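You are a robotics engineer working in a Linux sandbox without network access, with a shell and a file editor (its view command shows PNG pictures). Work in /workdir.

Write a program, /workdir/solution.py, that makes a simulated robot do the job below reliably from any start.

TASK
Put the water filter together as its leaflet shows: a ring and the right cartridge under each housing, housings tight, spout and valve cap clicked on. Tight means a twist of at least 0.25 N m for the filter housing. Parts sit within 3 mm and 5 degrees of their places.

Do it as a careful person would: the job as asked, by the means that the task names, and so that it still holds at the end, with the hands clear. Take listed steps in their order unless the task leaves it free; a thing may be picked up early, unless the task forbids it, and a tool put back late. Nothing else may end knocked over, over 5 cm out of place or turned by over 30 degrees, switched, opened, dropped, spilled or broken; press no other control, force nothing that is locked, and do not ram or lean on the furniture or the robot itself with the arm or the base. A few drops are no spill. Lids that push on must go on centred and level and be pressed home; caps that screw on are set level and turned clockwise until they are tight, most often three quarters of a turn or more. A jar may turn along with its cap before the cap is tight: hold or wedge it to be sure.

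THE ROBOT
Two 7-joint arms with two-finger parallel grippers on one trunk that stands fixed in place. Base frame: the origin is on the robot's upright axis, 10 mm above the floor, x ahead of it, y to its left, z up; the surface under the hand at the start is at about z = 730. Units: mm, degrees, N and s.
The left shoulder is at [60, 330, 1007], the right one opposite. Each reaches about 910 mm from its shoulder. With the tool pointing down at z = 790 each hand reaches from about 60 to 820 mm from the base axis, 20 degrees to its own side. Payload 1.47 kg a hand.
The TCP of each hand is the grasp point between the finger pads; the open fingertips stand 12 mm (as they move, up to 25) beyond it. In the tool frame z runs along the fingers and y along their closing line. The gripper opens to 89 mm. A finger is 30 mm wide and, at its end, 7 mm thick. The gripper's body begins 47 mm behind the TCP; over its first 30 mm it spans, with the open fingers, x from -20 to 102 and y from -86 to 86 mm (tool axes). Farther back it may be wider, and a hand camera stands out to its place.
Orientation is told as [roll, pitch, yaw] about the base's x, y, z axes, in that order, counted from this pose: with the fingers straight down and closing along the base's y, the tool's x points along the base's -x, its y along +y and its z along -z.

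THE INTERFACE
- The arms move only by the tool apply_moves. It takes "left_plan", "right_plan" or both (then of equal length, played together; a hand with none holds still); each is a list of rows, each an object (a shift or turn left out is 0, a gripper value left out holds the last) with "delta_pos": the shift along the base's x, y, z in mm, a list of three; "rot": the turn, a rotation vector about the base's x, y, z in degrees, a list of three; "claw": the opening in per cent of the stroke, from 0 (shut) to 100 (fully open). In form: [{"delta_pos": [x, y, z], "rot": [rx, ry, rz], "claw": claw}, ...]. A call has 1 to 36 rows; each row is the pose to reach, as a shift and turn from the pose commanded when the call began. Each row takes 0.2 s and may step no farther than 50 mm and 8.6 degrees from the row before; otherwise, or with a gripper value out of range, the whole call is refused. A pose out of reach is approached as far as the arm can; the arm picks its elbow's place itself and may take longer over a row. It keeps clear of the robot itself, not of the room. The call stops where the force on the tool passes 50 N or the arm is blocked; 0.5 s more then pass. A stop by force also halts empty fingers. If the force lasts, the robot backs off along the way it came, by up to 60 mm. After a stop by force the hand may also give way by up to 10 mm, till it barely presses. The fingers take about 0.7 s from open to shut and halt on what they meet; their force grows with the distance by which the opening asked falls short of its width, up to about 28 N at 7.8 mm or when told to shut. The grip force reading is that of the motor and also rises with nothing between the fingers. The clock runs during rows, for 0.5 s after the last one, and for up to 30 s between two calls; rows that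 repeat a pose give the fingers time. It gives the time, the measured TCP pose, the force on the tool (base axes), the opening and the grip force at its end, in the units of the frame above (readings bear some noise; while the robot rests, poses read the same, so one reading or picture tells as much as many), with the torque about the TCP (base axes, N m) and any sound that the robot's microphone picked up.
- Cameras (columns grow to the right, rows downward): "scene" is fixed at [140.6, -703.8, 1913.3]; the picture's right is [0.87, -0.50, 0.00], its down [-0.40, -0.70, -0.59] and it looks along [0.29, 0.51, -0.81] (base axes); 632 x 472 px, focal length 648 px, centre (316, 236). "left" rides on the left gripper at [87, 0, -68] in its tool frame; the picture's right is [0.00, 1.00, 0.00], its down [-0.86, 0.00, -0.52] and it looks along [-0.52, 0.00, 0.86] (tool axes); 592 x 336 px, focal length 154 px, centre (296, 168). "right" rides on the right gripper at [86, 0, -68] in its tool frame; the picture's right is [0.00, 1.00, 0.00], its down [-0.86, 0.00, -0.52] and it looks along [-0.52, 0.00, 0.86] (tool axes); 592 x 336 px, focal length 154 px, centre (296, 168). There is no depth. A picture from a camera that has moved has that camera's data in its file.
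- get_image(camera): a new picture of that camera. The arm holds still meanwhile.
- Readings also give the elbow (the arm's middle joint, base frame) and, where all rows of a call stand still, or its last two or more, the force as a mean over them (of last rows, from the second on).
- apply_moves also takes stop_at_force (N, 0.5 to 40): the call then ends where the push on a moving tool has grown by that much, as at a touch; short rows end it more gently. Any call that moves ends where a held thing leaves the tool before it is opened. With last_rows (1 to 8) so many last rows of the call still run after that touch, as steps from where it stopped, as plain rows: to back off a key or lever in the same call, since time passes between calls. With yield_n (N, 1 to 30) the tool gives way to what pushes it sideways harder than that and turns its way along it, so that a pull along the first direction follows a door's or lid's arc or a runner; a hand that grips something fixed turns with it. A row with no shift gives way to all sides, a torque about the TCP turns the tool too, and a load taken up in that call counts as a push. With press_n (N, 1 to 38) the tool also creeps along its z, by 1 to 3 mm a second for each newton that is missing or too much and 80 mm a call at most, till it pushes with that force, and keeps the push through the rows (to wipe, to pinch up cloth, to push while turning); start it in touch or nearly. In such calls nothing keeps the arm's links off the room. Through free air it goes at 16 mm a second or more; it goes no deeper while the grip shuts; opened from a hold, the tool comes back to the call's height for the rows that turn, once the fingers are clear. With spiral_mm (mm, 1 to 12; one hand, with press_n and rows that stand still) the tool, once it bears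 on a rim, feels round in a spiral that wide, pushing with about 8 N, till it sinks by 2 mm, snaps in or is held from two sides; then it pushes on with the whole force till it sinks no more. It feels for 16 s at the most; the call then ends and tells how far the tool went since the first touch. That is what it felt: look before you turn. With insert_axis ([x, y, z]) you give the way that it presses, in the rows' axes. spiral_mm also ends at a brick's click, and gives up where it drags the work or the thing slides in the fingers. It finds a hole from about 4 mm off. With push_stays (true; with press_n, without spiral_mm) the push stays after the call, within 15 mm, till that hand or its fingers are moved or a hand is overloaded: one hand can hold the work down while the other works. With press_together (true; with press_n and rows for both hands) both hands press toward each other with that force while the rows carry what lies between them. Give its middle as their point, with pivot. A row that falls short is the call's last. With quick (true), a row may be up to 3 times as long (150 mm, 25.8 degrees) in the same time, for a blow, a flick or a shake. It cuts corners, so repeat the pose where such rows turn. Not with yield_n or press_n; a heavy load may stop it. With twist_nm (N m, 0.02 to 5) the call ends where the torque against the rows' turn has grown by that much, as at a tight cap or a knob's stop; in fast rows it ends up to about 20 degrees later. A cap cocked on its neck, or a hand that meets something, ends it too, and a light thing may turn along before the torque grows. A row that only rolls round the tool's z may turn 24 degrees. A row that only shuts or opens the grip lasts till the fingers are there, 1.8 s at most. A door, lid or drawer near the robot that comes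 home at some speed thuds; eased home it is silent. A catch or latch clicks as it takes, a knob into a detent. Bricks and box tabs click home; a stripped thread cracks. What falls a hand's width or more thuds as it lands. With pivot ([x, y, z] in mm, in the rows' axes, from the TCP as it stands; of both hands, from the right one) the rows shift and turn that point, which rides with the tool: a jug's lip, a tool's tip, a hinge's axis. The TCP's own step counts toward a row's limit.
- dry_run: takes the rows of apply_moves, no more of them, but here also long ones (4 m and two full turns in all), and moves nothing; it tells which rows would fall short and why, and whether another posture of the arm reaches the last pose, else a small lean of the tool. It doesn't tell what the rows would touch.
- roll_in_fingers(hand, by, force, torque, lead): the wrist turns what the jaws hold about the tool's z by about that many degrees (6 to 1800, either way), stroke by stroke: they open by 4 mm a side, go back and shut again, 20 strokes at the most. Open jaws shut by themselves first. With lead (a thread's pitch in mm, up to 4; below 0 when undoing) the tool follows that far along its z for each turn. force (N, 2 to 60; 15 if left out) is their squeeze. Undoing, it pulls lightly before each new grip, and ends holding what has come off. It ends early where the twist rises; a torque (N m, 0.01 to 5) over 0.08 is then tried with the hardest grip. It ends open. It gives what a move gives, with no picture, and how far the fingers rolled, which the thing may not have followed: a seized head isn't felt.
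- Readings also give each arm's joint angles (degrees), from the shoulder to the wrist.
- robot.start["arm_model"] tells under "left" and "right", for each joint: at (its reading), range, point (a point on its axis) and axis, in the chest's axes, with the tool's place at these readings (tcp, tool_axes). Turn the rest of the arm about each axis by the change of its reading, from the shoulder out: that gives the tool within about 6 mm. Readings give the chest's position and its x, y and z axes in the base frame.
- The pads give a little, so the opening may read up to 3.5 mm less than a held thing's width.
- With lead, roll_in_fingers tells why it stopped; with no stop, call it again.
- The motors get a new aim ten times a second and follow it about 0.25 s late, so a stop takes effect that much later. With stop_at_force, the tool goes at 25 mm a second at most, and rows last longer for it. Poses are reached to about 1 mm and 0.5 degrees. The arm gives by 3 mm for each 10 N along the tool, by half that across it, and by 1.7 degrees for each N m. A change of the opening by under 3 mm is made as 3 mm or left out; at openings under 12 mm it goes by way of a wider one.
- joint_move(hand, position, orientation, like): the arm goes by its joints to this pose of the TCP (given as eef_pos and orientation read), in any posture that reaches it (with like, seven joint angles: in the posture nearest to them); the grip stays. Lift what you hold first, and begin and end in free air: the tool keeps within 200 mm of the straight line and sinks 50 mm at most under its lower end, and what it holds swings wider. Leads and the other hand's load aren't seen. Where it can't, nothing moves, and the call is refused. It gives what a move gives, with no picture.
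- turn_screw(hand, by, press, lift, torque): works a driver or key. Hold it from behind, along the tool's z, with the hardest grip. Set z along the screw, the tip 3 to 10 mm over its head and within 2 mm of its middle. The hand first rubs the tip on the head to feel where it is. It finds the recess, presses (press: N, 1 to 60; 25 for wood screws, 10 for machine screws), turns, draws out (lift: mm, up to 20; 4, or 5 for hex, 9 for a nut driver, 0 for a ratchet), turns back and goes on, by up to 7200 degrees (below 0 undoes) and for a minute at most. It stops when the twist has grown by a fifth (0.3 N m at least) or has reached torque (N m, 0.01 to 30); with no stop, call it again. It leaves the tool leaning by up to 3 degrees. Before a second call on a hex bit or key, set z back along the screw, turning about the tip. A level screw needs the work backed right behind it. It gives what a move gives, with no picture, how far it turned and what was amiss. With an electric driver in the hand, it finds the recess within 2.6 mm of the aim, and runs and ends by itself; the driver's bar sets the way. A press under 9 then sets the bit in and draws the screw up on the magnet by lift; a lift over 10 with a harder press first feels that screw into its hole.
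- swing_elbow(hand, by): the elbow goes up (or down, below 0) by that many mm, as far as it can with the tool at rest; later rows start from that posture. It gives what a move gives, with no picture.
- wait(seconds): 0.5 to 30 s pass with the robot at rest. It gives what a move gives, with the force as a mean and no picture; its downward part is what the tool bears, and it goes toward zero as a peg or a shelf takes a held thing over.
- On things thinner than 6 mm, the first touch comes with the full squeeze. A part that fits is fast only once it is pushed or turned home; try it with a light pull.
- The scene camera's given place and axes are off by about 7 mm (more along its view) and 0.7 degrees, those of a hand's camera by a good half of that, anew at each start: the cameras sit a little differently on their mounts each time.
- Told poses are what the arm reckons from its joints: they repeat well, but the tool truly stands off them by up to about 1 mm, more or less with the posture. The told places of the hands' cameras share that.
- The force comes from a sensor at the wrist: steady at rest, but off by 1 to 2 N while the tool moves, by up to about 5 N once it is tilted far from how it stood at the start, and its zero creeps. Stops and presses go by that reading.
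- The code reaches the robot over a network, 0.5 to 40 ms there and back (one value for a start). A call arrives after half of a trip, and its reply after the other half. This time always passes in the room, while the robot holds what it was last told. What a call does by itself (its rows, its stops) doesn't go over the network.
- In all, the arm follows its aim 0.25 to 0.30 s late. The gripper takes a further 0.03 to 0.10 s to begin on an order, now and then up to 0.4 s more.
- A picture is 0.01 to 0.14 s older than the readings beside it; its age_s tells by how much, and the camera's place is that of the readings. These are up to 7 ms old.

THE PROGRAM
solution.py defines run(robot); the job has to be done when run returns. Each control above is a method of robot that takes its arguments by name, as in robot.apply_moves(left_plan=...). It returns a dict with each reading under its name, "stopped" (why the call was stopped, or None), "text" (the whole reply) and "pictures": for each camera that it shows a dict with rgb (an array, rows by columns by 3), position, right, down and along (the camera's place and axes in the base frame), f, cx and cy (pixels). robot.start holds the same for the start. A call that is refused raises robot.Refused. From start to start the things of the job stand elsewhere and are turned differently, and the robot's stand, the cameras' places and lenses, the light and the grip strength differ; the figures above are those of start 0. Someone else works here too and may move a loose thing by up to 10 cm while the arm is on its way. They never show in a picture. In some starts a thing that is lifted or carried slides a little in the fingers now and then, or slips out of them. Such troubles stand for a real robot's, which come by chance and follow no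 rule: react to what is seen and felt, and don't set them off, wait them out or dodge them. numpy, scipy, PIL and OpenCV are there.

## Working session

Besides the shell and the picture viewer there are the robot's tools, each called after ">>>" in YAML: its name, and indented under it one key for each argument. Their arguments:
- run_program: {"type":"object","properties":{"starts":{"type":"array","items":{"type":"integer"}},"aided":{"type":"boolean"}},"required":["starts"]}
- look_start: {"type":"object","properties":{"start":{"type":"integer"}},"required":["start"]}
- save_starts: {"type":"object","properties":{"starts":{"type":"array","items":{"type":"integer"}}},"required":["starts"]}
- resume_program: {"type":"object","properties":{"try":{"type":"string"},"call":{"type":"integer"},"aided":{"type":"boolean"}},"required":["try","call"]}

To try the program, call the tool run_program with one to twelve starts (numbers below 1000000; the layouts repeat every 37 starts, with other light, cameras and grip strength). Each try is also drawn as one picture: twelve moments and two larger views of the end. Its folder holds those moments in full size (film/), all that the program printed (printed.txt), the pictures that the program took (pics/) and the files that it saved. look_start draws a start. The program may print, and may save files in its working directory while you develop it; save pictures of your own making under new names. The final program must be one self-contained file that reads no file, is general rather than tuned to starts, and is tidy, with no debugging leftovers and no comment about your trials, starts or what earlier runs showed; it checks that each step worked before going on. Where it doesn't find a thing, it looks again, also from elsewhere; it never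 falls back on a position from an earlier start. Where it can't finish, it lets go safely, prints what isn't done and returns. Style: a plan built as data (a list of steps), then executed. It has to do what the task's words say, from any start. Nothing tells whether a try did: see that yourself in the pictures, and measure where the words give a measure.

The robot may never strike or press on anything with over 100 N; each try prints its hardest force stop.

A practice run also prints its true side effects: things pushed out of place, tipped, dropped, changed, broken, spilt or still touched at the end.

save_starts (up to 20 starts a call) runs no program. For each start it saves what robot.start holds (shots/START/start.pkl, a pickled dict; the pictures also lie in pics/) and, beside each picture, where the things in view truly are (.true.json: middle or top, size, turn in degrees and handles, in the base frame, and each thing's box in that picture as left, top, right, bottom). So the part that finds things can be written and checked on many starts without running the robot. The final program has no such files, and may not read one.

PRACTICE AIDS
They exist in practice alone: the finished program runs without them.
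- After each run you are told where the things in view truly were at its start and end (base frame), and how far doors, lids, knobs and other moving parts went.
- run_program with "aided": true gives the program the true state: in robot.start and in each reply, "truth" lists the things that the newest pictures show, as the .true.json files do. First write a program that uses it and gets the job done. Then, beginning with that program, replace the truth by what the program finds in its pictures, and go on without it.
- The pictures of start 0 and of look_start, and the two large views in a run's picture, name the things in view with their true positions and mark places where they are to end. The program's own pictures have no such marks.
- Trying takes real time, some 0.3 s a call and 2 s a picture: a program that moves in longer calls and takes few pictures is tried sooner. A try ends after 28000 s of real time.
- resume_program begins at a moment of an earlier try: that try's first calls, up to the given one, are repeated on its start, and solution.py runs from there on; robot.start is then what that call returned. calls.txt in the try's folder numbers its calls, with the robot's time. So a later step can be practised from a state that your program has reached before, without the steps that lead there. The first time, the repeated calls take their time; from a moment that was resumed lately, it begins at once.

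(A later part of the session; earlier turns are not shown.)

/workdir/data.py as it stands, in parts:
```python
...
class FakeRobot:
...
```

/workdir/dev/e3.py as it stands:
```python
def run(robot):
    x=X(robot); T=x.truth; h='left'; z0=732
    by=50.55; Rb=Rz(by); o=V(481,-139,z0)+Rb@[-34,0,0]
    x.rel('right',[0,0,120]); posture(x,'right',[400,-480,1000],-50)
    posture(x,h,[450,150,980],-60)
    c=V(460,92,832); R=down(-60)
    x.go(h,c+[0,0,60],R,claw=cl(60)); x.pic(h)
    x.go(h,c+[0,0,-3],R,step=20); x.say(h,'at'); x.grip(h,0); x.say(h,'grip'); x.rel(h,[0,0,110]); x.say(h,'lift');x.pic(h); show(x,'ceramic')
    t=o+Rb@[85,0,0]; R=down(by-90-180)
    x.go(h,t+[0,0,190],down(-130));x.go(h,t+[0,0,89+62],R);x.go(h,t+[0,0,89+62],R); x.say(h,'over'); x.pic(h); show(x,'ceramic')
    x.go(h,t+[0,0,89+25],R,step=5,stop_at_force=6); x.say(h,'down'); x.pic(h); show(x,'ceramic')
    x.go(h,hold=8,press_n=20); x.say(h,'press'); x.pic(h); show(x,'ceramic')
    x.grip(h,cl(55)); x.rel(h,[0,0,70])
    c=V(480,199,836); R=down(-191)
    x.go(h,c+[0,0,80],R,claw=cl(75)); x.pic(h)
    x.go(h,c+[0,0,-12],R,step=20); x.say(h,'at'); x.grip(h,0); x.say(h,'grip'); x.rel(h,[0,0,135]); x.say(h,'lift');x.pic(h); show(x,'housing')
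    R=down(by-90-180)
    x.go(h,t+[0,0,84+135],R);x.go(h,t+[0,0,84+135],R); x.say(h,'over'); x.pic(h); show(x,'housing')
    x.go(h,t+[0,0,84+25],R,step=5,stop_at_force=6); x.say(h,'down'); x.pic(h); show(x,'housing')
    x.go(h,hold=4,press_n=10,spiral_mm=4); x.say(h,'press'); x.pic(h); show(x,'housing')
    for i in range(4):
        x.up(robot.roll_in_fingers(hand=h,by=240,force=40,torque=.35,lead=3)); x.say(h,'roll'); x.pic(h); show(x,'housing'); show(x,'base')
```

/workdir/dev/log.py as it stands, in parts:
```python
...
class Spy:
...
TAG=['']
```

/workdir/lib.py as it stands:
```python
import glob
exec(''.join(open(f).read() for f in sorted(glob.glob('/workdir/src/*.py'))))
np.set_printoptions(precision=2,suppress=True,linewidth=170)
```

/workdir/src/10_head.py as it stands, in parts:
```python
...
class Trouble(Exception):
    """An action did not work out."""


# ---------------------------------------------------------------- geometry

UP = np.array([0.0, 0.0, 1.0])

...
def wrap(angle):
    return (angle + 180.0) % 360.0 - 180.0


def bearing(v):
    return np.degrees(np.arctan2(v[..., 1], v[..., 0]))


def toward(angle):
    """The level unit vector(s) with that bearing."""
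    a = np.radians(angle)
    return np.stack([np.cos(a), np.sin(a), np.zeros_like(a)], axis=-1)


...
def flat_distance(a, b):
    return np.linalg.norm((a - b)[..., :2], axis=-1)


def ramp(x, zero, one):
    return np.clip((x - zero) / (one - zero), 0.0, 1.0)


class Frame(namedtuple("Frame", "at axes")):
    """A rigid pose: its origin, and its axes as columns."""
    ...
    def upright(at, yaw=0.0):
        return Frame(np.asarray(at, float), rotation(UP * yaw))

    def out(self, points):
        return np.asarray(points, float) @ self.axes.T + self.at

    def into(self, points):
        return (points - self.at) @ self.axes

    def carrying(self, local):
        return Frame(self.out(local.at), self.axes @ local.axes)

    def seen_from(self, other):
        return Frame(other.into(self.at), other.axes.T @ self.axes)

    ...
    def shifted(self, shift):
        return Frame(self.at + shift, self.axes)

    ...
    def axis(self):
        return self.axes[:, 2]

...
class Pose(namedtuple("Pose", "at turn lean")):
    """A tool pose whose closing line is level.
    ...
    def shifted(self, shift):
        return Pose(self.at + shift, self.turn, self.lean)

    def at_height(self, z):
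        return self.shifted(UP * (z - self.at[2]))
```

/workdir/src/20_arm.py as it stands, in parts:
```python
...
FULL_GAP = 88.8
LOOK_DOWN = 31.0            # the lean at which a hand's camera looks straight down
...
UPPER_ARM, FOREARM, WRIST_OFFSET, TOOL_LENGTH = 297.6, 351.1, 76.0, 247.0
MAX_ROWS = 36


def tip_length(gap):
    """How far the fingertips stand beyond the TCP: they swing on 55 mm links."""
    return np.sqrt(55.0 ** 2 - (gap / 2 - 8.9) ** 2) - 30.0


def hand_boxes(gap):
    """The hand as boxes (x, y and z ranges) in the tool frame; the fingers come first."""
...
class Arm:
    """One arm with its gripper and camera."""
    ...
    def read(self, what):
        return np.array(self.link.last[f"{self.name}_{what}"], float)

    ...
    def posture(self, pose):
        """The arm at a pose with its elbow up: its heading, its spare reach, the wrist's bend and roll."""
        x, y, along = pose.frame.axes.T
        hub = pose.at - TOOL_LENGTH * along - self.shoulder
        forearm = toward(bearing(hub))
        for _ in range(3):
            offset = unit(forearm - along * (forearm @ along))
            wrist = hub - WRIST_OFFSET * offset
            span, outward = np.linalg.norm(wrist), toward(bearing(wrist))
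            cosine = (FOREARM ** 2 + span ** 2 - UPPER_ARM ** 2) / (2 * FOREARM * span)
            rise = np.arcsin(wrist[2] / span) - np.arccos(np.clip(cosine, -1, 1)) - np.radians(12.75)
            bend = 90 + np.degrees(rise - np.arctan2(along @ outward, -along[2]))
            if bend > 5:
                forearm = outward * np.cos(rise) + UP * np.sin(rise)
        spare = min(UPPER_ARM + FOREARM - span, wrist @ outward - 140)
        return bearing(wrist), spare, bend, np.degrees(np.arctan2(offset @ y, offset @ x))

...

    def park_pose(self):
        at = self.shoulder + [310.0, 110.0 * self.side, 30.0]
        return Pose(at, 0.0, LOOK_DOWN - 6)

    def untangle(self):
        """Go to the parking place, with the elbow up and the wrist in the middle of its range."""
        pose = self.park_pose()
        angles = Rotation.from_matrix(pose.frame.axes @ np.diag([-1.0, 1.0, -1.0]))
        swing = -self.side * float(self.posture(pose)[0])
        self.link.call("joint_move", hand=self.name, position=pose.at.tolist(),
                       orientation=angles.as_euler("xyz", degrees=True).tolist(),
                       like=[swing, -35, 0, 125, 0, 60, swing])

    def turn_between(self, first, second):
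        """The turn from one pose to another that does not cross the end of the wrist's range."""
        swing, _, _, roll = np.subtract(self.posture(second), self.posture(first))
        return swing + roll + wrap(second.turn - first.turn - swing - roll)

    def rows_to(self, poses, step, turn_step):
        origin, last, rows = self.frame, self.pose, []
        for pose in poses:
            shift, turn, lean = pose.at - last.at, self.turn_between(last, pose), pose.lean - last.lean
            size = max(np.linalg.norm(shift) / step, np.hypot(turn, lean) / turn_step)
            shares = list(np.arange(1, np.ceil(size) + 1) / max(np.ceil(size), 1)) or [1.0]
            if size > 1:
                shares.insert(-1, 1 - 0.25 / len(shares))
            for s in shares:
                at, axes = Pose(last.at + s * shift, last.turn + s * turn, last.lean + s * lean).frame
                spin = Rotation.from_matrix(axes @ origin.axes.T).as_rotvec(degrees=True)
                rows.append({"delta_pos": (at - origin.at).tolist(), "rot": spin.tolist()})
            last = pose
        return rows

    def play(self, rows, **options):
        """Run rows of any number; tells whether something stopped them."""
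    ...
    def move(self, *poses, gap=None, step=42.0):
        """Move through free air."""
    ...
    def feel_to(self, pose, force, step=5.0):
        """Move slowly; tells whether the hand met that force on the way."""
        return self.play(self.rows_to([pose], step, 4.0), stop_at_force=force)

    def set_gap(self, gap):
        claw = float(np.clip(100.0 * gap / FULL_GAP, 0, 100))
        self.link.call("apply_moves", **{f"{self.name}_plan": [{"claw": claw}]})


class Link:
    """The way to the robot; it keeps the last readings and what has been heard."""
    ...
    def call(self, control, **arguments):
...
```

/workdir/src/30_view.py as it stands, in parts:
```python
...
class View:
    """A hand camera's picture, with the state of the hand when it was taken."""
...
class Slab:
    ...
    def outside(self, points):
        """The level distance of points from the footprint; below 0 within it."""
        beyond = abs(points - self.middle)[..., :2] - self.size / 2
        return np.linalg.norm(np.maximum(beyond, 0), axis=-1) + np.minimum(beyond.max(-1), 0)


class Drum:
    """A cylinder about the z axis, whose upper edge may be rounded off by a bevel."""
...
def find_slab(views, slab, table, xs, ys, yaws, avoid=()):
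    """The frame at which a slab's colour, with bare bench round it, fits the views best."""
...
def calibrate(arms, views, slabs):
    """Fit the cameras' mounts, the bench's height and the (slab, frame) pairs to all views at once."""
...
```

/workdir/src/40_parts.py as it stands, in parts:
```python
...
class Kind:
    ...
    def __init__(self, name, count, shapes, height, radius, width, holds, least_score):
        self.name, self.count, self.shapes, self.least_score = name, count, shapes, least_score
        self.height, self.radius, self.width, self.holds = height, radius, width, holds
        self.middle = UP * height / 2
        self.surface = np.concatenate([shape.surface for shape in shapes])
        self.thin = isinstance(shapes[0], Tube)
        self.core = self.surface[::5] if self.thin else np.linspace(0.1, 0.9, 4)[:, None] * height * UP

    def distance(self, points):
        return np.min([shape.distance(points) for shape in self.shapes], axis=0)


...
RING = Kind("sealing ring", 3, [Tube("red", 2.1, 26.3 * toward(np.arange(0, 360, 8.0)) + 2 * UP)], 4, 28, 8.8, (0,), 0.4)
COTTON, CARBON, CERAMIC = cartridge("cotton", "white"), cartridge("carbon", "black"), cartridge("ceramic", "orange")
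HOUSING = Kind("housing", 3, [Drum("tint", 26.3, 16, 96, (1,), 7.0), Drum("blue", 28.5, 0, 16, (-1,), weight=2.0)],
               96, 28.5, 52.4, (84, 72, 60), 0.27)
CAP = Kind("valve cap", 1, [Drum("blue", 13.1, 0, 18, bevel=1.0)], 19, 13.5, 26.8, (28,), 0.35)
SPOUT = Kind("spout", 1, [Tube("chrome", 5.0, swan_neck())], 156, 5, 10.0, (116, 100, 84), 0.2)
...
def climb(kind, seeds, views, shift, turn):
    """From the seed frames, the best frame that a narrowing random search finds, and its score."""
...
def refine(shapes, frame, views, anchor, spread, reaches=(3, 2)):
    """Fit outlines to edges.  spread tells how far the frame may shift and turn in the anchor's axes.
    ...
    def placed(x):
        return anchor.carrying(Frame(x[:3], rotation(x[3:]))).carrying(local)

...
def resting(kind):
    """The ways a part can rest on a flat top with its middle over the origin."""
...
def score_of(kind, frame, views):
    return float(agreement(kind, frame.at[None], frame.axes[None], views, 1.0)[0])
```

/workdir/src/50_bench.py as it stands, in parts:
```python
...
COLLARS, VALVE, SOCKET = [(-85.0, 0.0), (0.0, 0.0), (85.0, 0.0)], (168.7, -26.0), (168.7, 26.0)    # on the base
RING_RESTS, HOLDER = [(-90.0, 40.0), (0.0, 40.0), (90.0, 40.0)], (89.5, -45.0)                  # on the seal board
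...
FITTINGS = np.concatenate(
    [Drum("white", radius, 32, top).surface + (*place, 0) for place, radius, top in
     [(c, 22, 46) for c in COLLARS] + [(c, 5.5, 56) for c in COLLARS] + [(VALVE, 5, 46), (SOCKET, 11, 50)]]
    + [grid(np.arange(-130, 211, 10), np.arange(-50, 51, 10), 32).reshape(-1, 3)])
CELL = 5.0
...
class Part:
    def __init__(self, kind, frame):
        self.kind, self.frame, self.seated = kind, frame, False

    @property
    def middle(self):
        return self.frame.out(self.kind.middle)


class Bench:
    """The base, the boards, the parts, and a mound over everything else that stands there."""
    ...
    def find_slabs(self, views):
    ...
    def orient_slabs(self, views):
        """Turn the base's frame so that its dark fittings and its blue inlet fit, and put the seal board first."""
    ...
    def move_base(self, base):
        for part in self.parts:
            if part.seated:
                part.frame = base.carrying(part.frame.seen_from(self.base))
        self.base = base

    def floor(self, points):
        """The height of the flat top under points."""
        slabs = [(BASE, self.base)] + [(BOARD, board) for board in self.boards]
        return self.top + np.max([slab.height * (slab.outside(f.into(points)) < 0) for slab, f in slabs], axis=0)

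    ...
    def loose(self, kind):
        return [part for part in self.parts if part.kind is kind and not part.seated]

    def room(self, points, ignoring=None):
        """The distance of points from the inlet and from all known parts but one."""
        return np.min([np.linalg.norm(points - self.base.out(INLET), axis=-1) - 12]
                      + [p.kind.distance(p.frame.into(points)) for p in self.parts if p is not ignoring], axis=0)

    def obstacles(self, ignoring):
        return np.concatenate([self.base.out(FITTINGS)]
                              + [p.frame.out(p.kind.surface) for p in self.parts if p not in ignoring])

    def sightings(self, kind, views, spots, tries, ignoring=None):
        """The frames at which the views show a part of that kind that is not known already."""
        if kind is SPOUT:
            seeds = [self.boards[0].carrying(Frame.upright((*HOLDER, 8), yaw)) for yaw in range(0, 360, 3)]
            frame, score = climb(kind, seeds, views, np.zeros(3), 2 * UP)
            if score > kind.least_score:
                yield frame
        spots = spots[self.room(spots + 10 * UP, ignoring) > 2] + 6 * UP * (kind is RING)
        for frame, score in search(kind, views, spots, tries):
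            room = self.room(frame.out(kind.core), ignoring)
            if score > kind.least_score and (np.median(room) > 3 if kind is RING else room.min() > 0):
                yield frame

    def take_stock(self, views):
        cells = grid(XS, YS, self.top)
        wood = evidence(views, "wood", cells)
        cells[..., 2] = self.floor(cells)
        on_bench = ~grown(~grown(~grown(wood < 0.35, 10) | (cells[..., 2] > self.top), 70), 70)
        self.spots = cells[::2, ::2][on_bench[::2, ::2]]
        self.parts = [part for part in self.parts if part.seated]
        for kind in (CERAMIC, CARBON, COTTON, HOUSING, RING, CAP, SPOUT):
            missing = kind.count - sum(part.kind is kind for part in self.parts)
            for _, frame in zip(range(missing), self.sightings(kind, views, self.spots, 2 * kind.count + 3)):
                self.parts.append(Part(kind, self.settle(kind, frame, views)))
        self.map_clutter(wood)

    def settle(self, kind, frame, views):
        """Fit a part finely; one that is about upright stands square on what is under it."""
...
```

```bash
cd /workdir && python - <<'E'
s=open('src/20_arm.py').read()
s=s.replace('''        """The arm at a pose with its elbow up: its heading, its spare reach, the wrist's bend and roll."""''','''        """How the arm stands at a pose when its elbow is up."""''')
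a=s.index('        spare = min(UPPER_ARM'); b=s.index('    def park_pose')
s=s[:a]+'''        return Posture(bearing(wrist), UPPER_ARM + FOREARM - span, wrist @ outward - 140, bend,
                       np.degrees(np.arctan2(offset @ y, offset @ x)))

    def slack(self, pose):
        """How far a pose lies inside the arm's reach and the wrist's range; below 0, outside."""
        _, far, near, bend, roll = self.posture(pose)
        return min(far - 6, near, 2 * (bend - 18), 155 - bend, 0.7 * (155 - abs(roll)))

    def eased(self, pose):
        """A pose close by that neither stretches the arm out nor straightens the wrist."""
        for _ in range(40):
            heading, far, near, bend, _ = self.posture(pose)
            if (bend < 15 or near < -20) and abs(pose.lean) > 2:
                pose = pose._replace(lean=pose.lean - 2 * np.sign(pose.lean))
            elif far < 4:
                pose = pose.shifted(-4 * toward(heading))
            else:
                break
        return pose

'''+s[b:]
s=s.replace('swing, _, _, roll = np.subtract','swing, *_, roll = np.subtract').replace('self.posture(pose)[0]','self.posture(pose).heading')
s=s.replace('''MAX_ROWS = 36
''','''MAX_ROWS = 36

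# The arm's bearing, the wrist's room outward and inward, and the wrist's two angles.
Posture = namedtuple("Posture", "heading far near bend roll")
''')
s=s.replace('''    def set_gap(self, gap):''','''    def picture(self):
        return View(self, self.link.call("get_image", camera=self.name)["pictures"][self.name])

    def set_gap(self, gap):''')
open('src/20_arm.py','w').write(s)
s=open('src/50_bench.py').read()
s=s.replace('''    def __init__(self, kind, frame):
        self.kind, self.frame, self.seated = kind, frame, False
''','''    def __init__(self, kind, frame, views):
        self.kind, self.frame, self.seated = kind, frame, False
        self.views = views      # those that show it where it is now
''').replace('self.settle(kind, frame, views)))','self.settle(kind, frame, views), views))')
a=s.index('    def obstacles'); b=s.index('    def sightings')
s=s[:a]+'''    def obstacles(self, ignoring):
        return np.concatenate([self.base.out(FITTINGS), self.boards[0].out(Drum("teal", 9, 8, 28).surface + (*HOLDER, 0))]
                              + [board.out(BOARD.rim + BOARD.height * UP) for board in self.boards]
                              + [p.frame.out(p.kind.surface) for p in self.parts if p is not ignoring])

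'''+s[b:]
open('src/50_bench.py','w').write(s)
s=open('src/40_parts.py').read()
s=s.replace("        self.middle = UP * height / 2\n","        self.middle, self.opening = UP * height / 2, width + (14 if width > 9 else 11)\n")
open('src/40_parts.py','w').write(s)
E
cat > src/60_plan.py <<'E'
# ---------------------------------------------------------------- choosing grips and paths

LEANS = (0, 10, 20, 30, 42, 55, -15, -30, -42, -55)
RING_GRIPS = {0: (23.4, 23.5), 28: (25.8, 27.5)}    # lean: the TCP's distance from the ring's axis, and its height

Carry = namedtuple("Carry", "ease arm pick place goal")


def box_distance(boxes, points):
    beyond = np.maximum(boxes[..., 0] - points[:, None], points[:, None] - boxes[..., 1])
    return np.sqrt((np.maximum(beyond, 0) ** 2).sum(-1).min(initial=1e4))


def tip_depth(lean, gap):
    """How far the lowest corner of the fingertips is under the TCP."""
    return tip_length(gap) * np.cos(np.radians(lean)) + 15 * abs(np.sin(np.radians(lean)))


def turns_for(frame):
    """The turns of the hand at which its closing line is square to a part's axis."""
    return np.arange(0, 360, 15.0) if abs(frame.axis[2]) > 0.997 else bearing(frame.axis) + np.array([0, 180])


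def holding(held, goal, turn):
    """The tool pose that brings a held part's foot and axis to a goal."""
    slant = np.arctan2(held.axis[0], -held.axis[2]) - np.arctan2(goal.axis @ toward(turn), goal.axis[2])
    pose = Pose(np.zeros(3), turn, float(wrap(np.degrees(slant))))
    return pose.shifted(goal.at - pose.frame.out(held.at))


def headroom(kind, frame, pose):
    """The rise from a grip that brings the fingertips clear over the part."""
    return frame.out(kind.surface)[:, 2].max() + 22 + tip_depth(pose.lean, kind.opening) - pose.at[2]


class Site:
    """What the hand has to keep clear of round a place while it handles a part."""

    def __init__(self, bench, centre, part=None, radius=330):
        self.bench = bench
        self.things, self.clutter = (points[flat_distance(points, centre) < radius]
                                     for points in (bench.obstacles(part), bench.clutter))

    def ease(self, arm, pose, gap, rise=0.0):
        """A mark for a pose that is entered from that much higher; None where it is not possible."""
        slack = min(arm.slack(pose), arm.slack(pose.shifted(rise * UP)))
        if slack < 0 or abs(pose.lean) > 66:
            return None
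        tool, boxes = pose.frame, hand_boxes(gap)
        corners = tool.out([list(product(*box)) for box in boxes])
        height = (corners[..., 2] - self.bench.floor(corners)).min(1)
        things, clutter = (box_distance(boxes, tool.into(points)) for points in (self.things, self.clutter))
        if height[:2].min() < -2 or height[6:].min() < 8 or things < 1 or clutter < 6:
            return None
        return (2 * ramp(slack, 0, 30) + 4 * np.sqrt(ramp(things, 1, 12)) + 2 * ramp(clutter, 6, 50)
                - abs(pose.lean) * (0.02 if pose.lean > 0 else 0.035) - abs(arm.posture(pose).roll) / 400)

    def passes(self, pose, gap, load):
        """Whether the hand, and the (kind, held) load in it, are well clear of everything."""
        tool, points = pose.frame, np.concatenate([self.things, self.clutter])
        points = points[flat_distance(points, pose.at) < 300]
        if load:
            kind, frame = load[0], tool.carrying(load[1])
            near = frame.into(points[flat_distance(points, frame.at) < 150])
            if kind.distance(near).min(initial=99) < 14 or frame.out(kind.surface)[:, 2].min() < self.bench.top + 30:
                return False
        return box_distance(hand_boxes(gap), tool.into(points)) > 14


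def grips(bench, part):
    """Tool poses that take a part, each with a key that is the same for the same hold on it."""
    kind, frame = part.kind, part.frame
    for turn in turns_for(frame):
        if kind is RING:
            for (lean, (offset, height)), side in product(RING_GRIPS.items(), (90, -90)):
                yield (0, lean, side), Pose(frame.at + offset * toward(turn + side) + height * UP, turn, lean)
            continue
        if kind is SPOUT and frame.tilt < 4:
            turn += frame.yaw
        for (rank, hold), lean in product(enumerate(kind.holds), LEANS):
            at = frame.out(UP * (kind.height / 2 if hold > kind.height and frame.tilt > 50 else hold))
            lowest = bench.floor(at) + np.clip(kind.radius - 12, 1.2, 6) + tip_depth(lean, kind.width)
            yield (rank, lean, turn * (kind is SPOUT or frame.tilt > 4)), Pose(at, turn, lean).at_height(max(at[2], lowest))


def best_picks(bench, arms, part):
    """For each arm and way of holding a part, the easiest grip as (ease, arm, pose); easiest first."""
    kind, site, best = part.kind, Site(bench, part.middle, part), {}
    own = part.frame.out(kind.surface)
    for arm, (key, pose) in product(arms, grips(bench, part)):
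        ease = site.ease(arm, pose, kind.opening, headroom(kind, part.frame, pose))
        if ease is None or (kind is not RING and box_distance(hand_boxes(kind.opening), pose.frame.into(own))
                            < (9 if kind is SPOUT else 4)):
            continue
        ease -= 0.4 * key[0]
        if ease > best.get((arm, key), (-99,))[0]:
            best[arm, key] = (ease, arm, pose)
    return sorted(best.values(), key=lambda pick: -pick[0])


def best_place(site, arm, kind, held, goal, rise):
    """The easiest pose that puts a held part at a goal, as (ease, pose), or None."""
    turns = turns_for(goal)
    if kind is SPOUT:
        turns = [goal.yaw - holding(held, goal, 0.0).frame.carrying(held).yaw]
    poses = [holding(held, goal, turn) for turn in turns]
    marks = [(site.ease(arm, pose, kind.width + 8, max(rise, headroom(kind, goal, pose))), pose) for pose in poses]
    return max((mark for mark in marks if mark[0] is not None), key=lambda mark: mark[0], default=None)


def best_carry(bench, picks, part, goal, rise=0.0):
    """The easiest way to bring a part to a goal in one grip, or None."""
    site, best = Site(bench, goal.at, part), None
    for ease, arm, pick in picks:
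        if best and ease + 8 <= best.ease:
            break
        place = best_place(site, arm, part.kind, part.frame.seen_from(pick.frame), goal, rise)
        if place and (not best or ease + place[0] > best.ease):
            best = Carry(ease + place[0], arm, pick, place[1], goal)
    return best


def next_carry(bench, arms, part, goal, rise):
    """The carry to the goal, or else one to a clearing from which the part can go on."""
    kind, picks = part.kind, best_picks(bench, arms, part)
    direct = best_carry(bench, picks, part, goal, rise)
    if not picks or kind is SPOUT or (direct and part.frame.tilt < 45):
        return direct
    clearings = bench.clearings[bench.room(bench.clearings + 20 * UP, part) > 45]
    detour = flat_distance(clearings, part.middle) + 0.5 * flat_distance(clearings, goal.at)
    clearings = clearings[np.argsort(detour)][:40]
    for ways in (resting(kind)[:1], [way for way in resting(kind) if abs(way.tilt - 90) < 1][::2]):
        options = []
        for spot, way in product(clearings[::len(ways)], ways):
            rested = Part(kind, way.shifted(spot), [])
            first = best_carry(bench, picks, part, rested.frame)
            if not first:
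                continue
            onward = (goal, rise) if len(ways) == 1 else (Frame.upright(spot),)
            second = best_carry(bench, best_picks(bench, arms, rested), rested, *onward)
            if second:
                options.append(first._replace(ease=first.ease + 0.5 * second.ease - 12))
            if len(options) == 4:
                break
        if options or direct:
            return max(options, key=lambda carry: carry.ease, default=direct)
    return None


def path_to(bench, arm, goal, gap, part=None, load=None):
    """Poses up from where the hand is and across to over a goal, as low as is safe."""
    start = arm.pose
    turn, lean, length = arm.turn_between(start, goal), goal.lean - start.lean, flat_distance(start.at, goal.at)
    shares = np.linspace(0, 1, 2 + int(max(length / 34, np.hypot(turn, lean) / 7)))
    site = Site(bench, (start.at + goal.at) / 2, part, length / 2 + 300)
    z = max(start.at[2], goal.at[2])
    while True:
        path = [arm.eased(Pose(start.at + s * (goal.at - start.at), start.turn + s * turn,
                               start.lean + s * lean).at_height(z)) for s in shares]
        if z > bench.top + 320 or all(site.passes(pose, gap, load) for pose in path):
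            return path
        z += 15


E
cat > src/70_job.py <<'E'
# ---------------------------------------------------------------- the job

# Heights over the bench of a part's foot: where it meets its seat, where it comes to rest, and when fastened.
Depths = namedtuple("Depths", "entry rest home")
DEPTHS = {RING: Depths(50, 50, 32), HOUSING: Depths(124, 42, 36), CAP: Depths(46, 36.5, 35.5),
          SPOUT: Depths(50, 34, 33), **dict.fromkeys((COTTON, CARBON, CERAMIC), Depths(56, 32, 32))}

Step = namedtuple("Step", "title kind place fastening")
PLAN = [
    Step("ring on collar 1", RING, COLLARS[0], None),
    Step("ring on collar 2", RING, COLLARS[1], None),
    Step("ring on collar 3", RING, COLLARS[2], None),
    Step("cotton cartridge on spigot 1", COTTON, COLLARS[0], None),
    Step("carbon cartridge on spigot 2", CARBON, COLLARS[1], None),
    Step("ceramic cartridge on spigot 3", CERAMIC, COLLARS[2], None),
    Step("housing 1 screwed tight", HOUSING, COLLARS[0], "screw"),
    Step("housing 2 screwed tight", HOUSING, COLLARS[1], "screw"),
    Step("housing 3 screwed tight", HOUSING, COLLARS[2], "screw"),
    Step("valve cap clicked on", CAP, VALVE, "click"),
    Step("spout clicked on", SPOUT, SOCKET, "click"),
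]
ATTEMPTS = 10
TIGHT = 0.45


class Job:
    def __init__(self, robot):
        self.link, self.bench = Link(robot), Bench()
        self.arms = [Arm(self.link, "left"), Arm(self.link, "right")]
        self.arm = None                 # the arm that is away from its parking place
        self.part = self.held = None    # the part in its fingers, and that part's frame in the tool's
        self.placed = {}                # step: the part that is on its seat

    # ---- getting about

    def use(self, arm):
        if self.arm is not arm:
            self.park()
        self.arm = arm

    def park(self):
        if self.arm:
            self.travel(self.arm.park_pose(), FULL_GAP)
            self.arm.untangle()
            self.arm = None

    def travel(self, goal, gap=None):
        arm, path = self.arm, [self.arm.pose.at_height(max(self.arm.pose.at[2], goal.at[2]))]
        if self.bench.clutter is not None:
            load = self.part and (self.part.kind, self.held)
            path = path_to(self.bench, arm, goal, max(gap or 0, arm.gap), self.part, load)
        arm.move(*path, goal, gap=gap)

    # ---- looking

    def overview(self, ahead):
        """Views of the whole bench from high up."""
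        views = []
        for arm in sorted(self.arms, key=lambda arm: arm is not self.arm):
            self.use(arm)
            for pose in (Pose(np.array([470 + ahead, 130 * arm.side, 1040]), -10 * arm.side, LOOK_DOWN),
                         Pose(np.array([520 + ahead, 400 * arm.side, 1040]), 0, LOOK_DOWN), arm.park_pose()):
                self.travel(pose, FULL_GAP)
                views.append(arm.picture())
        return views

    def survey(self, ahead):
        """Find the base and the boards, calibrate both cameras on them, and find the parts."""
        bench, close = self.bench, []
        views = self.overview(ahead)
        bench.find_slabs(views)
        for arm in reversed(self.arms):
            self.use(arm)
            away = bench.base.out(BASE.middle) - arm.shoulder
            at = arm.shoulder + toward(bearing(away)) * min(np.hypot(*away[:2]) - 40, 540)
            for turn, lean in ((-90, 0), (-30, -15), (30, 15), (90, 0)):
                self.travel(arm.eased(Pose(at, bearing(away) + turn, lean).at_height(bench.top + 205)))
                close.append(arm.picture())
        (bench.base, *bench.boards), error = calibrate(
            self.arms, views + close, [(BASE, bench.base)] + [(BOARD, board) for board in bench.boards])
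        if error > 0.6:
            raise Trouble("the pictures do not agree on the base and the boards")
        bench.top = bench.base.at[2]
        bench.orient_slabs(views + close)
        bench.take_stock(views)

    def look_again(self, ahead):
        """Find everything anew, in case it has been moved."""
        bench, views = self.bench, self.overview(ahead)
        bench.follow_slabs(views)
        bench.take_stock(views)

    def look_at(self, point, turn):
        """A view of a point from close above, with the camera on that side if the arm allows."""
        arm, site, options = self.arm, Site(self.bench, point), []
        inward = toward(bearing(arm.shoulder - point))
        for off, lean, back, rise in product(range(-90, 91, 30), (0, 20), (0, 50, 100), (85, 130, 190)):
            pose = Pose(point + rise * UP + back * inward, turn + off, lean)
            if arm.slack(pose) > 8:
                options.append((abs(off) + lean + back + rise, pose))
        for _, pose in sorted(options, key=lambda option: option[0]):
            if site.passes(pose, FULL_GAP, None):
                self.travel(pose, FULL_GAP)
                return arm.picture()
        raise Trouble("there is no place to look from")

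    def look_round(self, point):
        heading = bearing(point - self.arm.shoulder)
        first = 50 if wrap(self.arm.pose.turn - heading) > 0 else -50
        return [self.look_at(point, heading + turn) for turn in (first, -first)]

    def find_again(self, part):
        """Look for a part round where it was last known; it is forgotten if it is not there."""
        bench, kind = self.bench, part.kind
        views = self.look_round(np.array([*part.middle[:2], bench.top + 45]))
        spots = bench.spots[flat_distance(bench.spots, part.middle) < 150]
        for frame in bench.sightings(kind, views, spots, 3, part):
            part.frame, part.views = bench.settle(kind, frame, views), views
            return
        bench.parts.remove(part)
        raise Trouble(f"the {kind.name} is not where it was")

    def still_there(self, part, view):
        """Whether a close view shows a part where it is believed to be; if so it sharpens that belief."""
        kind = part.kind
        frame, score = climb(kind, [part.frame], [view], np.array([4, 4, 0]), 4 * UP)
        if score < kind.least_score or flat_distance(frame.out(kind.middle), part.middle) > 5:
            return False
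        part.frame = self.bench.settle(kind, part.frame, part.views + [view, view])
        return True

    # ---- carrying

    def seat(self, step, height):
        return self.bench.base.carrying(Frame.upright((*step.place, height)))

    def pick(self, part, carry):
        arm, kind, before = carry.arm, part.kind, part.frame
        rise = headroom(kind, part.frame, carry.pick) * UP
        self.use(arm)
        self.travel(carry.pick.shifted(rise), kind.opening + 25 * kind.thin)
        if not self.still_there(part, arm.picture()):
            self.find_again(part)
            raise Trouble(f"the {kind.name} has moved")
        hold = UP * np.clip(before.into(carry.pick.at)[2], 0, kind.height)
        grip = carry.pick.shifted(part.frame.out(hold) - before.out(hold))
        arm.move(grip.shifted(rise - 14 * UP), gap=kind.opening)
        if arm.feel_to(grip, 3.0 if kind is RING else 4.0, 1.5 if kind is RING else 5.0):
            if arm.pose.at[2] > grip.at[2] + 3.5:
                arm.move(grip.shifted(rise))
                self.find_again(part)
                raise Trouble(f"the fingers met something over the {kind.name}")
            arm.move(arm.pose.shifted(0.5 * UP))
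        arm.set_gap(0)
        if not self.in_fingers(kind):
            arm.set_gap(kind.opening)
            arm.move(grip.shifted(rise))
            self.find_again(part)
            raise Trouble(f"the fingers missed the {kind.name}")
        held = part.frame.seen_from(arm.frame)
        across = np.sign(held.at[1]) * (RING.radius - arm.gap / 2) if kind is RING else 0.0
        self.part, self.held = part, held.shifted([0, across - held.at[1], 0])
        arm.move(arm.pose.shifted(28 * UP), step=10.0)

    def in_fingers(self, kind):
        return 1.5 < self.arm.gap < 12 if kind is RING else abs(self.arm.gap - kind.width) < 5

    def sight_load(self, view):
        """Find how the held part now sits in the fingers."""
        kind = self.part.kind
        if not self.in_fingers(kind):
            raise Trouble(f"the {kind.name} has slipped out")
        if kind is not SPOUT:
            spread = [3, 1, 3, 6, 6, 6] if kind is RING else [3, 0.05, 4, 0.05, 4, 0.05]
            frame, _ = refine(kind.shapes, view.tool.carrying(self.held), [view], view.tool, spread, (8, 5, 3, 2))
            self.held = frame.seen_from(view.tool)

    def release(self):
        arm, part = self.arm, self.part
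        part.frame, part.views = arm.frame.carrying(self.held), []
        self.part = self.held = None
        arm.set_gap(14 if part.kind is RING else arm.gap + 9)
        arm.move(arm.pose.shifted(headroom(part.kind, part.frame, arm.pose) * UP), step=15.0)

    def set_down(self, carry):
        """Put the held part on a clearing and see how it has come to rest."""
        part = self.part
        self.travel(carry.place.shifted(35 * UP))
        self.sight_load(self.arm.picture())
        place = holding(self.held, carry.goal, carry.place.turn)
        self.arm.move(place.shifted(9 * UP))
        self.arm.feel_to(place.shifted(-6 * UP), 3.0, 2.0)
        self.release()
        self.find_again(part)

    def foot_height(self):
        return self.arm.frame.out(self.held.at)[2] - self.bench.top

    def insert(self, step, turn):
        """Lower the held part onto its seat, feeling for the way in where it meets a rim."""
        arm, kind, depths = self.arm, step.kind, DEPTHS[step.kind]

        def at(height):
            return holding(self.held, self.seat(step, height), turn)

        self.travel(at(depths.entry + 20))
        view = arm.picture()
        self.sight_load(view)
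        self.bench.follow_base([view])
        arm.move(at(depths.entry + 12))
        arm.move(at(depths.entry + 6))
        if kind is RING:
            arm.feel_to(at(depths.rest - 5), 3.0, 1.5)
            return
        for _ in range(3):
            left = self.foot_height() - depths.rest
            arm.feel_to(arm.pose.shifted(-(left + 1) * UP), 4.0, 5.0 if left > 30 else 3.0)
            if self.foot_height() < depths.rest + 3:
                return
            arm.play([{}] * 2, press_n=8, spiral_mm=6, insert_axis=[0, 0, -1])
        raise Trouble(f"the {kind.name} does not go onto its seat")

    def bring(self, step):
        """Carry a part one stage toward its seat."""
        bench, depths = self.bench, DEPTHS[step.kind]
        goal, options = self.seat(step, depths.rest), []
        for part in sorted(bench.loose(step.kind), key=lambda part: part.frame.tilt):
            if part.frame.tilt < 45 or not options:
                carry = next_carry(bench, self.arms, part, goal, depths.entry - depths.rest + 20)
                options += [(carry, part)] if carry else []
        if not options:
            raise Lost(f"no {step.kind.name} can be taken")
        carry, part = max(options, key=lambda option: option[0].ease)
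        self.pick(part, carry)
        if carry.goal is not goal:
            self.set_down(carry)
            return
        self.link.heard = ""
        self.insert(step, carry.place.turn)
        if step.fastening == "click":
            self.push_home(5 if step.kind is CAP else 16)
        self.release()
        if step.kind is RING:
            self.check_ring(step, part)
        part.frame, part.seated = self.seat(step, depths.home), True
        self.placed[step] = part

    def check_ring(self, step, part):
        home = self.seat(step, DEPTHS[RING].home)
        part.views = self.look_round(home.at)
        self.bench.follow_base(part.views)
        frame, score = climb(RING, [home, home.shifted(8 * UP), home.shifted(15 * UP)], part.views, 3.0, 6.0)
        part.frame, _ = refine(RING.shapes, frame, part.views, frame, [5] * 3 + [15] * 3)
        off = self.seat(step, DEPTHS[RING].home).into(part.frame.at)
        if score < 0.25 or np.linalg.norm(off) > 30:
            self.find_again(part)
        if score < 0.25 or abs(off[2]) > 3 or np.hypot(*off[:2]) > 4 or part.frame.tilt > 7:
            raise Trouble("the ring has not dropped round its collar")

    # ---- fastening

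    def push_home(self, travel):
        """Push straight down, a little at a time, till the click is heard."""
        arm, start, idle = self.arm, self.arm.pose, self.arm.read("force")[2]
        for _ in range(14):
            if ("snap" in self.link.heard or start.at[2] - arm.pose.at[2] > travel
                    or arm.read("force")[2] - idle > 36 or arm.play([{"delta_pos": [0, 0, -2.0]}] * 2)):
                break
        for _ in range(6):
            push = arm.read("force")[2] - idle
            if push > 3:
                arm.play([{"delta_pos": [0, 0, 0.25 * push]}] * 2)

    def approach(self, part, poses, gap):
        """Bring a hand over the easiest of some poses at a seated part; gives that pose."""
        site = Site(self.bench, part.middle, part)
        marks = [(site.ease(arm, pose, gap, 30.0), arm, pose) for arm in self.arms for pose in poses]
        marks = [(ease + 0.7 * (arm is self.arm), arm, pose) for ease, arm, pose in marks if ease is not None]
        if not marks:
            raise Trouble(f"neither hand reaches the {part.kind.name}")
        _, arm, pose = max(marks, key=lambda mark: mark[0])
        self.use(arm)
        self.travel(arm.eased(pose.shifted(headroom(part.kind, part.frame, pose) * UP)), max(gap, 40))
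        before = part.frame.at
        self.bench.follow_base([arm.picture()])
        return pose.shifted(part.frame.at - before)

    def screw(self, step, part):
        at = part.frame.out(HOUSING.holds[0] * UP) + 4 * UP
        pose = self.approach(part, [Pose(at, turn, 0.0) for turn in range(0, 360, 15)], HOUSING.opening)
        arm = self.arm
        arm.move(pose.shifted(40 * UP), gap=HOUSING.opening)
        if arm.feel_to(pose, 5.0):
            raise Trouble("the fingers met the housing's top")
        for _ in range(2):
            reply = self.link.call("roll_in_fingers", hand=arm.name, by=900, force=40, torque=TIGHT, lead=3)
            tight = "rose to the torque" in reply["text"]
            if tight:
                break
        arm.move(arm.pose.at_height(at[2] + 55), step=15.0)
        if not tight:
            raise Trouble("the housing does not come tight")

    def click(self, step, part):
        if "snap" in self.link.heard:
            return
        if part.kind is CAP:
            top = part.frame.out(CAP.height * UP)
            poses = [Pose(np.zeros(3), turn, lean) for turn in range(0, 360, 15) for lean in (0, 12, 24)]
            poses = [p.shifted(top + 3 * UP - p.frame.out([-13.0 * (p.lean > 0), 0, tip_length(0)])) for p in poses]
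            pose = self.approach(part, poses, 0)
            self.arm.move(pose.shifted(4 * UP), gap=0)
            self.arm.feel_to(pose.shifted(-8 * UP), 4.0, 2.0)
            self.push_home(6)
            self.arm.move(pose.shifted(30 * UP))
        if "snap" not in self.link.heard:
            part.seated, part.views = False, []
            del self.placed[step]
            raise Trouble(f"the {part.kind.name} has not clicked")

    # ---- running the plan

    def recover(self):
        """Put down whatever is still held and get the hand up."""
        arm, part = self.arm, self.part
        if arm is None:
            return
        arm.play([{"delta_pos": [0, 0, rise]} for rise in (10, 20, 30, 40)])
        if part and not self.in_fingers(part.kind):
            part.frame = arm.frame.carrying(self.held).shifted(-40 * UP)
            self.part = self.held = None
            self.bench.parts.remove(part)
        elif part:
            self.put_aside()

    def put_aside(self):
        bench, kind = self.bench, self.part.kind
        clearings = bench.clearings[bench.room(bench.clearings + 20 * UP, self.part) > 45]
        for spot in clearings[np.argsort(flat_distance(clearings, self.arm.pose.at))]:
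            goal = Frame.upright(spot, self.arm.frame.carrying(self.held).yaw)
            place = best_place(Site(bench, spot, self.part), self.arm, kind, self.held, goal, 35)
            if place and place[0] > 5:
                self.set_down(Carry(place[0], self.arm, None, place[1], goal))
                return
        raise Trouble(f"there is no room to put the {kind.name} down")

    def do(self, step):
        """Work at a step till it is done; tells whether it is."""
        bench, upset = self.bench, False
        for attempt in range(ATTEMPTS):
            try:
                if upset:
                    self.recover()
                ahead = (0, 60, -40)[attempt % 3]
                if bench.clutter is None:
                    self.survey(ahead)
                elif isinstance(upset, Lost) or sum(p.kind is step.kind for p in bench.parts) < step.kind.count:
                    self.look_again(ahead)
                upset = False
                if step not in self.placed:
                    self.bring(step)
                if step in self.placed:
                    if step.fastening:
                        getattr(self, step.fastening)(step, self.placed[step])
                    return True
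            except Trouble as trouble:
                print(f"{step.title}: {trouble}")
                upset = trouble
        return False

    def begin(self):
        for arm in self.arms:
            pose = arm.pose
            arm.move(Pose(np.array([min(pose.at[0], 450), pose.at[1], 1080]), pose.turn, pose.lean))
            arm.untangle()

    def finish(self):
        if self.part:
            self.recover()
        self.park()


def run(robot):
    job, steps = Job(robot), list(PLAN)
    try:
        job.begin()
        while steps and job.do(steps[0]):
            print("done:", steps.pop(0).title)
        job.finish()
    except Trouble as trouble:
        print("stopped:", trouble)
    if steps:
        print("not done:", "; ".join(step.title for step in steps))
E
python - <<'E'
s=open('/workdir/src/10_head.py').read()
s=s.replace('''    """An action did not work out."""
''','''    """An action did not work out."""


class Lost(Trouble):
    """The bench is no longer as it was last seen."""
''')
open('/workdir/src/10_head.py','w').write(s)
s=open('/workdir/src/50_bench.py').read()
s=s.replace('''    def floor(self, points):''','''    def follow_base(self, views):
        """Fit the base to close views, for it slides a little as parts are pushed on."""
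        base, share = refine([BASE], self.base, views, self.base, [1.5, 1.5, 0.01, 0.001, 0.001, 1], (6, 3, 2))
        if share < 0.25:
            raise Lost("the base is not where it was")
        self.move_base(base)

    def follow_slabs(self, views):
        """Find the base and the boards again, near where they were."""
        def follow(slab, frame):
            xs, ys = (np.arange(-300, 301, CELL) + centre for centre in frame.out(slab.middle)[:2])
            frame = find_slab(views, slab, self.top, xs, ys, frame.yaw + np.arange(-40, 41, 4)) or frame
            return refine([slab], frame, views, frame, [9, 9, 0.01, 0.001, 0.001, 5], (8, 5, 3, 2))[0]

        self.move_base(follow(BASE, self.base))
        self.boards = [follow(BOARD, board) for board in self.boards]

    def floor(self, points):''')
open('/workdir/src/50_bench.py','w').write(s)
E
cat > dev/wrap.py <<'E'
NAMES={RING:'sealing ring',COTTON:'cotton cartridge',CARBON:'carbon cartridge',CERAMIC:'ceramic cartridge',HOUSING:'filter housing',CAP:'valve cap',SPOUT:'swan-neck spout'}
np.set_printoptions(precision=1,suppress=True,linewidth=200)
SPY=[None]; JOB=[None]
def L(*a): SPY[0].f.write('## '+' '.join(map(str,a))+'\n'); SPY[0].f.flush()
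_print=print
def print(*a): L('PRINT',*a); (_print(*a) if a[0]!='done:' else None)
def terr(k,f):
    T=[t for t in SPY[0].truth if t['name']==NAMES[k]]
    if not T: return ''
    c=f.out(k.middle+[36*(k is SPOUT),0,0]); t=min(T,key=lambda t:np.linalg.norm(c-t['centre']))
    return 'ERR %s tilt %.1f/%s'%(c-t['centre'],f.tilt,t['tilt'])
def hook(cls,name,post=None,pre=None):
    o=getattr(cls,name)
    def f(s,*a):
        old=TAG[0]; TAG[0]=name; L('>',name,pre(s,*a) if pre else '')
        try: r=o(s,*a)
        finally: TAG[0]=old
        if post: L('<',name,post(s,r,*a))
        return r
    setattr(cls,name,f)
def dump(b):
    pickle.dump(dict(top=b.top,base=tuple(b.base),boards=[tuple(x) for x in b.boards],parts=[(NAMES[p.kind],tuple(p.frame),p.seated) for p in b.parts],spots=b.spots,clutter=b.clutter,clearings=b.clearings,mounts={a.name:a.mount for a in JOB[0].arms}),open('bench%d.pkl'%SPY[0].n,'wb'))
    return [(p.kind.name[:4],p.middle.round().tolist(),round(p.frame.tilt)) for p in b.parts if not p.seated]
hook(Bench,'take_stock',lambda s,r,v:dump(s))
hook(Job,'begin',pre=lambda s:JOB.__setitem__(0,s))
hook(Job,'pick',lambda s,r,p,c:(s.held.at,s.held.axis*57.3),lambda s,p,c:'%s %s ease %.1f %s lean %.0f/%.0f roll %.0f/%.0f goal %s'%(p.kind.name,p.middle,c.ease,c.arm.name,c.pick.lean,c.place.lean,c.arm.posture(c.pick).roll,c.arm.posture(c.place).roll,c.goal.at))
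hook(Job,'still_there',lambda s,r,p,v:(r,'%.2f'%score_of(p.kind,p.frame,[v]),terr(p.kind,p.frame)))
def sl_pre(s,v):
    SPY[0].meta[-1]['held']=(NAMES[s.part.kind],tuple(s.held)); return terr(s.part.kind,v.tool.carrying(s.held))
hook(Job,'sight_load',lambda s,r,v:(s.held.at,s.held.axis*57.3,'%.2f'%score_of(s.part.kind,v.tool.carrying(s.held),[v]),terr(s.part.kind,v.tool.carrying(s.held))),sl_pre)
hook(Bench,'follow_base',lambda s,r,v:(s.base.out([34,0,28]),'%.1f'%s.base.yaw,'share %.2f'%refine([BASE],s.base,v,s.base,[.01]*6,(2,))[1],[(t['centre'],t['yaw']) for t in SPY[0].truth if 'base' in t['name']]))
hook(Job,'check_ring',lambda s,r,st,p:(s.seat(st,32).into(p.frame.at),terr(RING,p.frame)))
hook(Job,'find_again',lambda s,r,p:(p.middle,'%.2f'%score_of(p.kind,p.frame,p.views),terr(p.kind,p.frame)))
hook(Job,'insert',lambda s,r,*a:'foot %.1f'%s.foot_height())
for n in('overview','survey','screw','click','recover','set_down','push_home'): hook(Job,n)
_run=run
def run(robot):
    SPY[0]=Spy(robot)
    if ONLY is not None: PLAN[:]=[PLAN[i] for i in ONLY]
    if not PLAN:
        j=Job(SPY[0]); j.begin(); j.survey(0); return
    _run(SPY[0])
E
cat > build.sh <<'E'
#!/bin/bash
cd /workdir
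if [ "$1" = final ]; then cat src/*.py > solution.py; else (cat src/*.py dev/log.py; echo "ONLY=${1:-None}"; cat dev/wrap.py; [ -n "$2" ] && cat dev/$2.py) > solution.py; fi
python -c "exec(open('solution.py').read())" && wc -l solution.py
E
chmod +x build.sh; ./build.sh
cat > t_plan.py <<'E'
from lib import *; from data import *
import time,sys
exec(open('dev/wrap.py').read().split('\n')[0]); KIND={v:k for k,v in NAMES.items()}
def load_bench(d,n=0):
    B=pickle.load(open(sorted(glob.glob(f'runs/{d}/bench*.pkl'),key=lambda f:int(f.split('bench')[1][:-4]))[n],'rb')); start,_=pickle.load(open(f'runs/{d}/meta.pkl','rb'))
    j=Job(FakeRobot(start)); b=j.bench
    b.top,b.base,b.boards,b.spots,b.clutter,b.clearings=B['top'],Frame(*B['base']),[Frame(*x) for x in B['boards']],B['spots'],B['clutter'],B['clearings']
    for n,f,s in B['parts']: b.parts.append(Part(KIND[n],Frame(*f),[])); b.parts[-1].seated=s
    for a in j.arms: a.mount=B['mounts'][a.name]
    return j
def simulate(j):
    b=j.bench; out=[]
    for step in PLAN:
        dp=DEPTHS[step.kind]; goal=j.seat(step,dp.rest)
        for k in range(4):
            options=[]
            for part in sorted(b.loose(step.kind),key=lambda p:p.frame.tilt):
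                if part.frame.tilt<45 or not options:
                    c=next_carry(b,j.arms,part,goal,dp.entry-dp.rest+20); options+=[(c,part)] if c else []
            if not options: out.append(step.kind.name[:3]+' FAIL'); break
            c,part=max(options,key=lambda o:o[0].ease)
            out.append('%s %s%.0f%s %.0f'%(step.kind.name[:3],c.arm.name[0].upper(),c.pick.lean,'' if c.goal is goal else '>%.0f%s'%(c.place.lean,'rest' if c.goal.tilt<1 else 'LIE'),c.ease)+(' psi%.0f h%.0f'%(wrap(part.frame.yaw-c.pick.turn),part.frame.into(c.pick.at)[2]) if step.kind is SPOUT else ''))
            part.frame=c.goal
            if c.goal is goal: part.frame=j.seat(step,dp.home); part.seated=True; break
    return out
if __name__=='__main__':
    for d in sys.argv[1:]:
        d=d.split('/')[-1]; t=time.time(); j=load_bench(d); o=simulate(j); print(d[4:],len(j.bench.parts),'%.0fs'%(time.time()-t),'|'.join(o),flush=True)
E
```

```text
1472 solution.py
```

>>> run_program:
  starts: [21,4]
  aided: true

```text
start 21: the program ran to its end; ended at 728 s after 317 calls; force stops 0; side effects: none; picture: runs/010_start21/film.png
truly, at the start (base frame, mm): filter base middle [481.0, -139.0, 760.0], turned 51.0 degrees; cotton cartridge middle [553.0, 98.0, 786.0], turned -101.0 degrees; carbon cartridge middle [641.0, 81.0, 786.0], turned -101.0 degrees; ceramic cartridge middle [460.0, 92.0, 786.0], turned -33.0 degrees; sealing ring middle [370.0, -381.0, 750.0], turned -101.0 degrees; sealing ring middle [458.0, -398.0, 750.0], turned -101.0 degrees; sealing ring middle [547.0, -415.0, 750.0], turned -101.0 degrees; filter housing middle [480.0, 199.0, 788.0], turned -101.0 degrees; filter housing middle [569.0, 182.0, 788.0], turned -101.0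 degrees; filter housing middle [657.0, 165.0, 788.0], turned -101.0 degrees; swan-neck spout middle [494.0, -491.0, 818.0], turned 169.0 degrees; valve cap middle [311.0, -446.0, 750.0], turned 114.0 degrees; cartridge board middle [561.0, 142.0, 736.0], turned -101.0 degrees; seal board middle [451.0, -437.0, 746.0], turned -101.0 degrees; filter leaflet middle [824.0, -224.0, 865.0], turned -98.0 degrees; thumb nut middle [722.0, 372.0, 748.0], turned -101.0 degrees
truly, at the end (base frame, mm): filter base middle [479.0, -138.0, 760.0], turned 50.0 degrees; cotton cartridge middle [403.0, -229.0, 810.0], turned -131.0 degrees; carbon cartridge middle [457.0, -165.0, 810.0], turned -131.0 degrees; ceramic cartridge middle [512.0, -99.0, 810.0], turned -47.0 degrees; sealing ring middle [457.0, -164.0, 766.0], turned -130.0 degrees; sealing ring middle [511.0, -99.0, 766.0], turned 3.0 degrees; sealing ring middle [402.0, -229.0, 766.0], turned -144.0 degrees; filter housing middle [402.0, -229.0, 816.0], turned -142.0 degrees; filter housing middle [512.0, -99.0, 816.0], turned -140.0 degrees; filter housing middle [457.0, -164.0, 816.0], turned -140.0 degrees; swan-neck spout middle [568.0, 9.0, 843.0], turned 50.0 degrees; valve cap middle [585.0, -52.0, 777.0], turned -95.0 degrees; seal board middle [443.0, -435.0, 746.0], turned -100.0 degrees; peg middle [723.0, 427.0, 773.0], turned -101.0 degrees
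ring on collar 3: the sealing ring has moved
valve cap clicked on: the fingers met something over the valve cap
valve cap clicked on: no valve cap can be taken
spout clicked on: the spout has moved
spout clicked on: no spout can be taken

start 4: the program ran to its end; ended at 788 s after 346 calls; force stops 0; side effects: none; picture: runs/010_start4/film.png
truly, at the start (base frame, mm): filter base middle [598.0, 171.0, 759.0], turned -136.0 degrees; cotton cartridge middle [554.0, 384.0, 785.0], turned 83.0 degrees; carbon cartridge middle [668.0, 383.0, 785.0], turned -139.0 degrees; ceramic cartridge middle [483.0, 336.0, 785.0], turned -113.0 degrees; sealing ring middle [600.0, -173.0, 749.0], turned -78.0 degrees; sealing ring middle [688.0, -154.0, 749.0], turned -78.0 degrees; sealing ring middle [776.0, -135.0, 749.0], turned -78.0 degrees; filter housing middle [450.0, 437.0, 765.0], turned 149.0 degrees; filter housing middle [577.0, 457.0, 787.0], turned -80.0 degrees; filter housing middle [666.0, 473.0, 787.0], turned -80.0 degrees; swan-neck spout middle [758.0, -226.0, 817.0], turned -168.0 degrees; valve cap middle [576.0, -273.0, 748.0], turned -168.0 degrees; cartridge board middle [584.0, 418.0, 735.0], turned -80.0 degrees; thumb nut middle [658.0, 690.0, 746.0], turned -80.0 degrees; peg middle [639.0, 741.0, 772.0], turned -80.0 degrees; seal board middle [697.0, -193.0, 745.0], turned -78.0 degrees
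truly, at the end (base frame, mm): filter base middle [595.0, 175.0, 759.0], turned -135.0 degrees; cotton cartridge middle [679.0, 258.0, 809.0], turned 39.0 degrees; carbon cartridge middle [619.0, 199.0, 809.0], turned -154.0 degrees; ceramic cartridge middle [558.0, 139.0, 809.0], turned -127.0 degrees; sealing ring middle [619.0, 199.0, 765.0], turned 56.0 degrees; sealing ring middle [559.0, 139.0, 765.0], turned -76.0 degrees; filter housing middle [558.0, 139.0, 815.0], turned -129.0 degrees; filter housing middle [679.0, 258.0, 815.0], turned -102.0 degrees; filter housing middle [619.0, 199.0, 815.0], turned -120.0 degrees; swan-neck spout middle [759.0, -225.0, 817.0], turned -168.0 degrees; valve cap middle [481.0, 99.0, 776.0], turned -108.0 degrees; cartridge board middle [584.0, 418.0, 735.0], turned -80.0 degrees
cotton cartridge on spigot 1: the left arm fell short
cotton cartridge on spigot 1: the cotton cartridge has moved
spout clicked on: the spout has moved
spout clicked on: no spout can be taken
spout clicked on: the spout has moved
spout clicked on: the spout has moved
spout clicked on: the spout has moved
spout clicked on: the spout has moved
spout clicked on: the spout has moved
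spout clicked on: no spout can be taken
spout clicked on: the spout has moved
spout clicked on: the spout has moved
not done: spout clicked on
```

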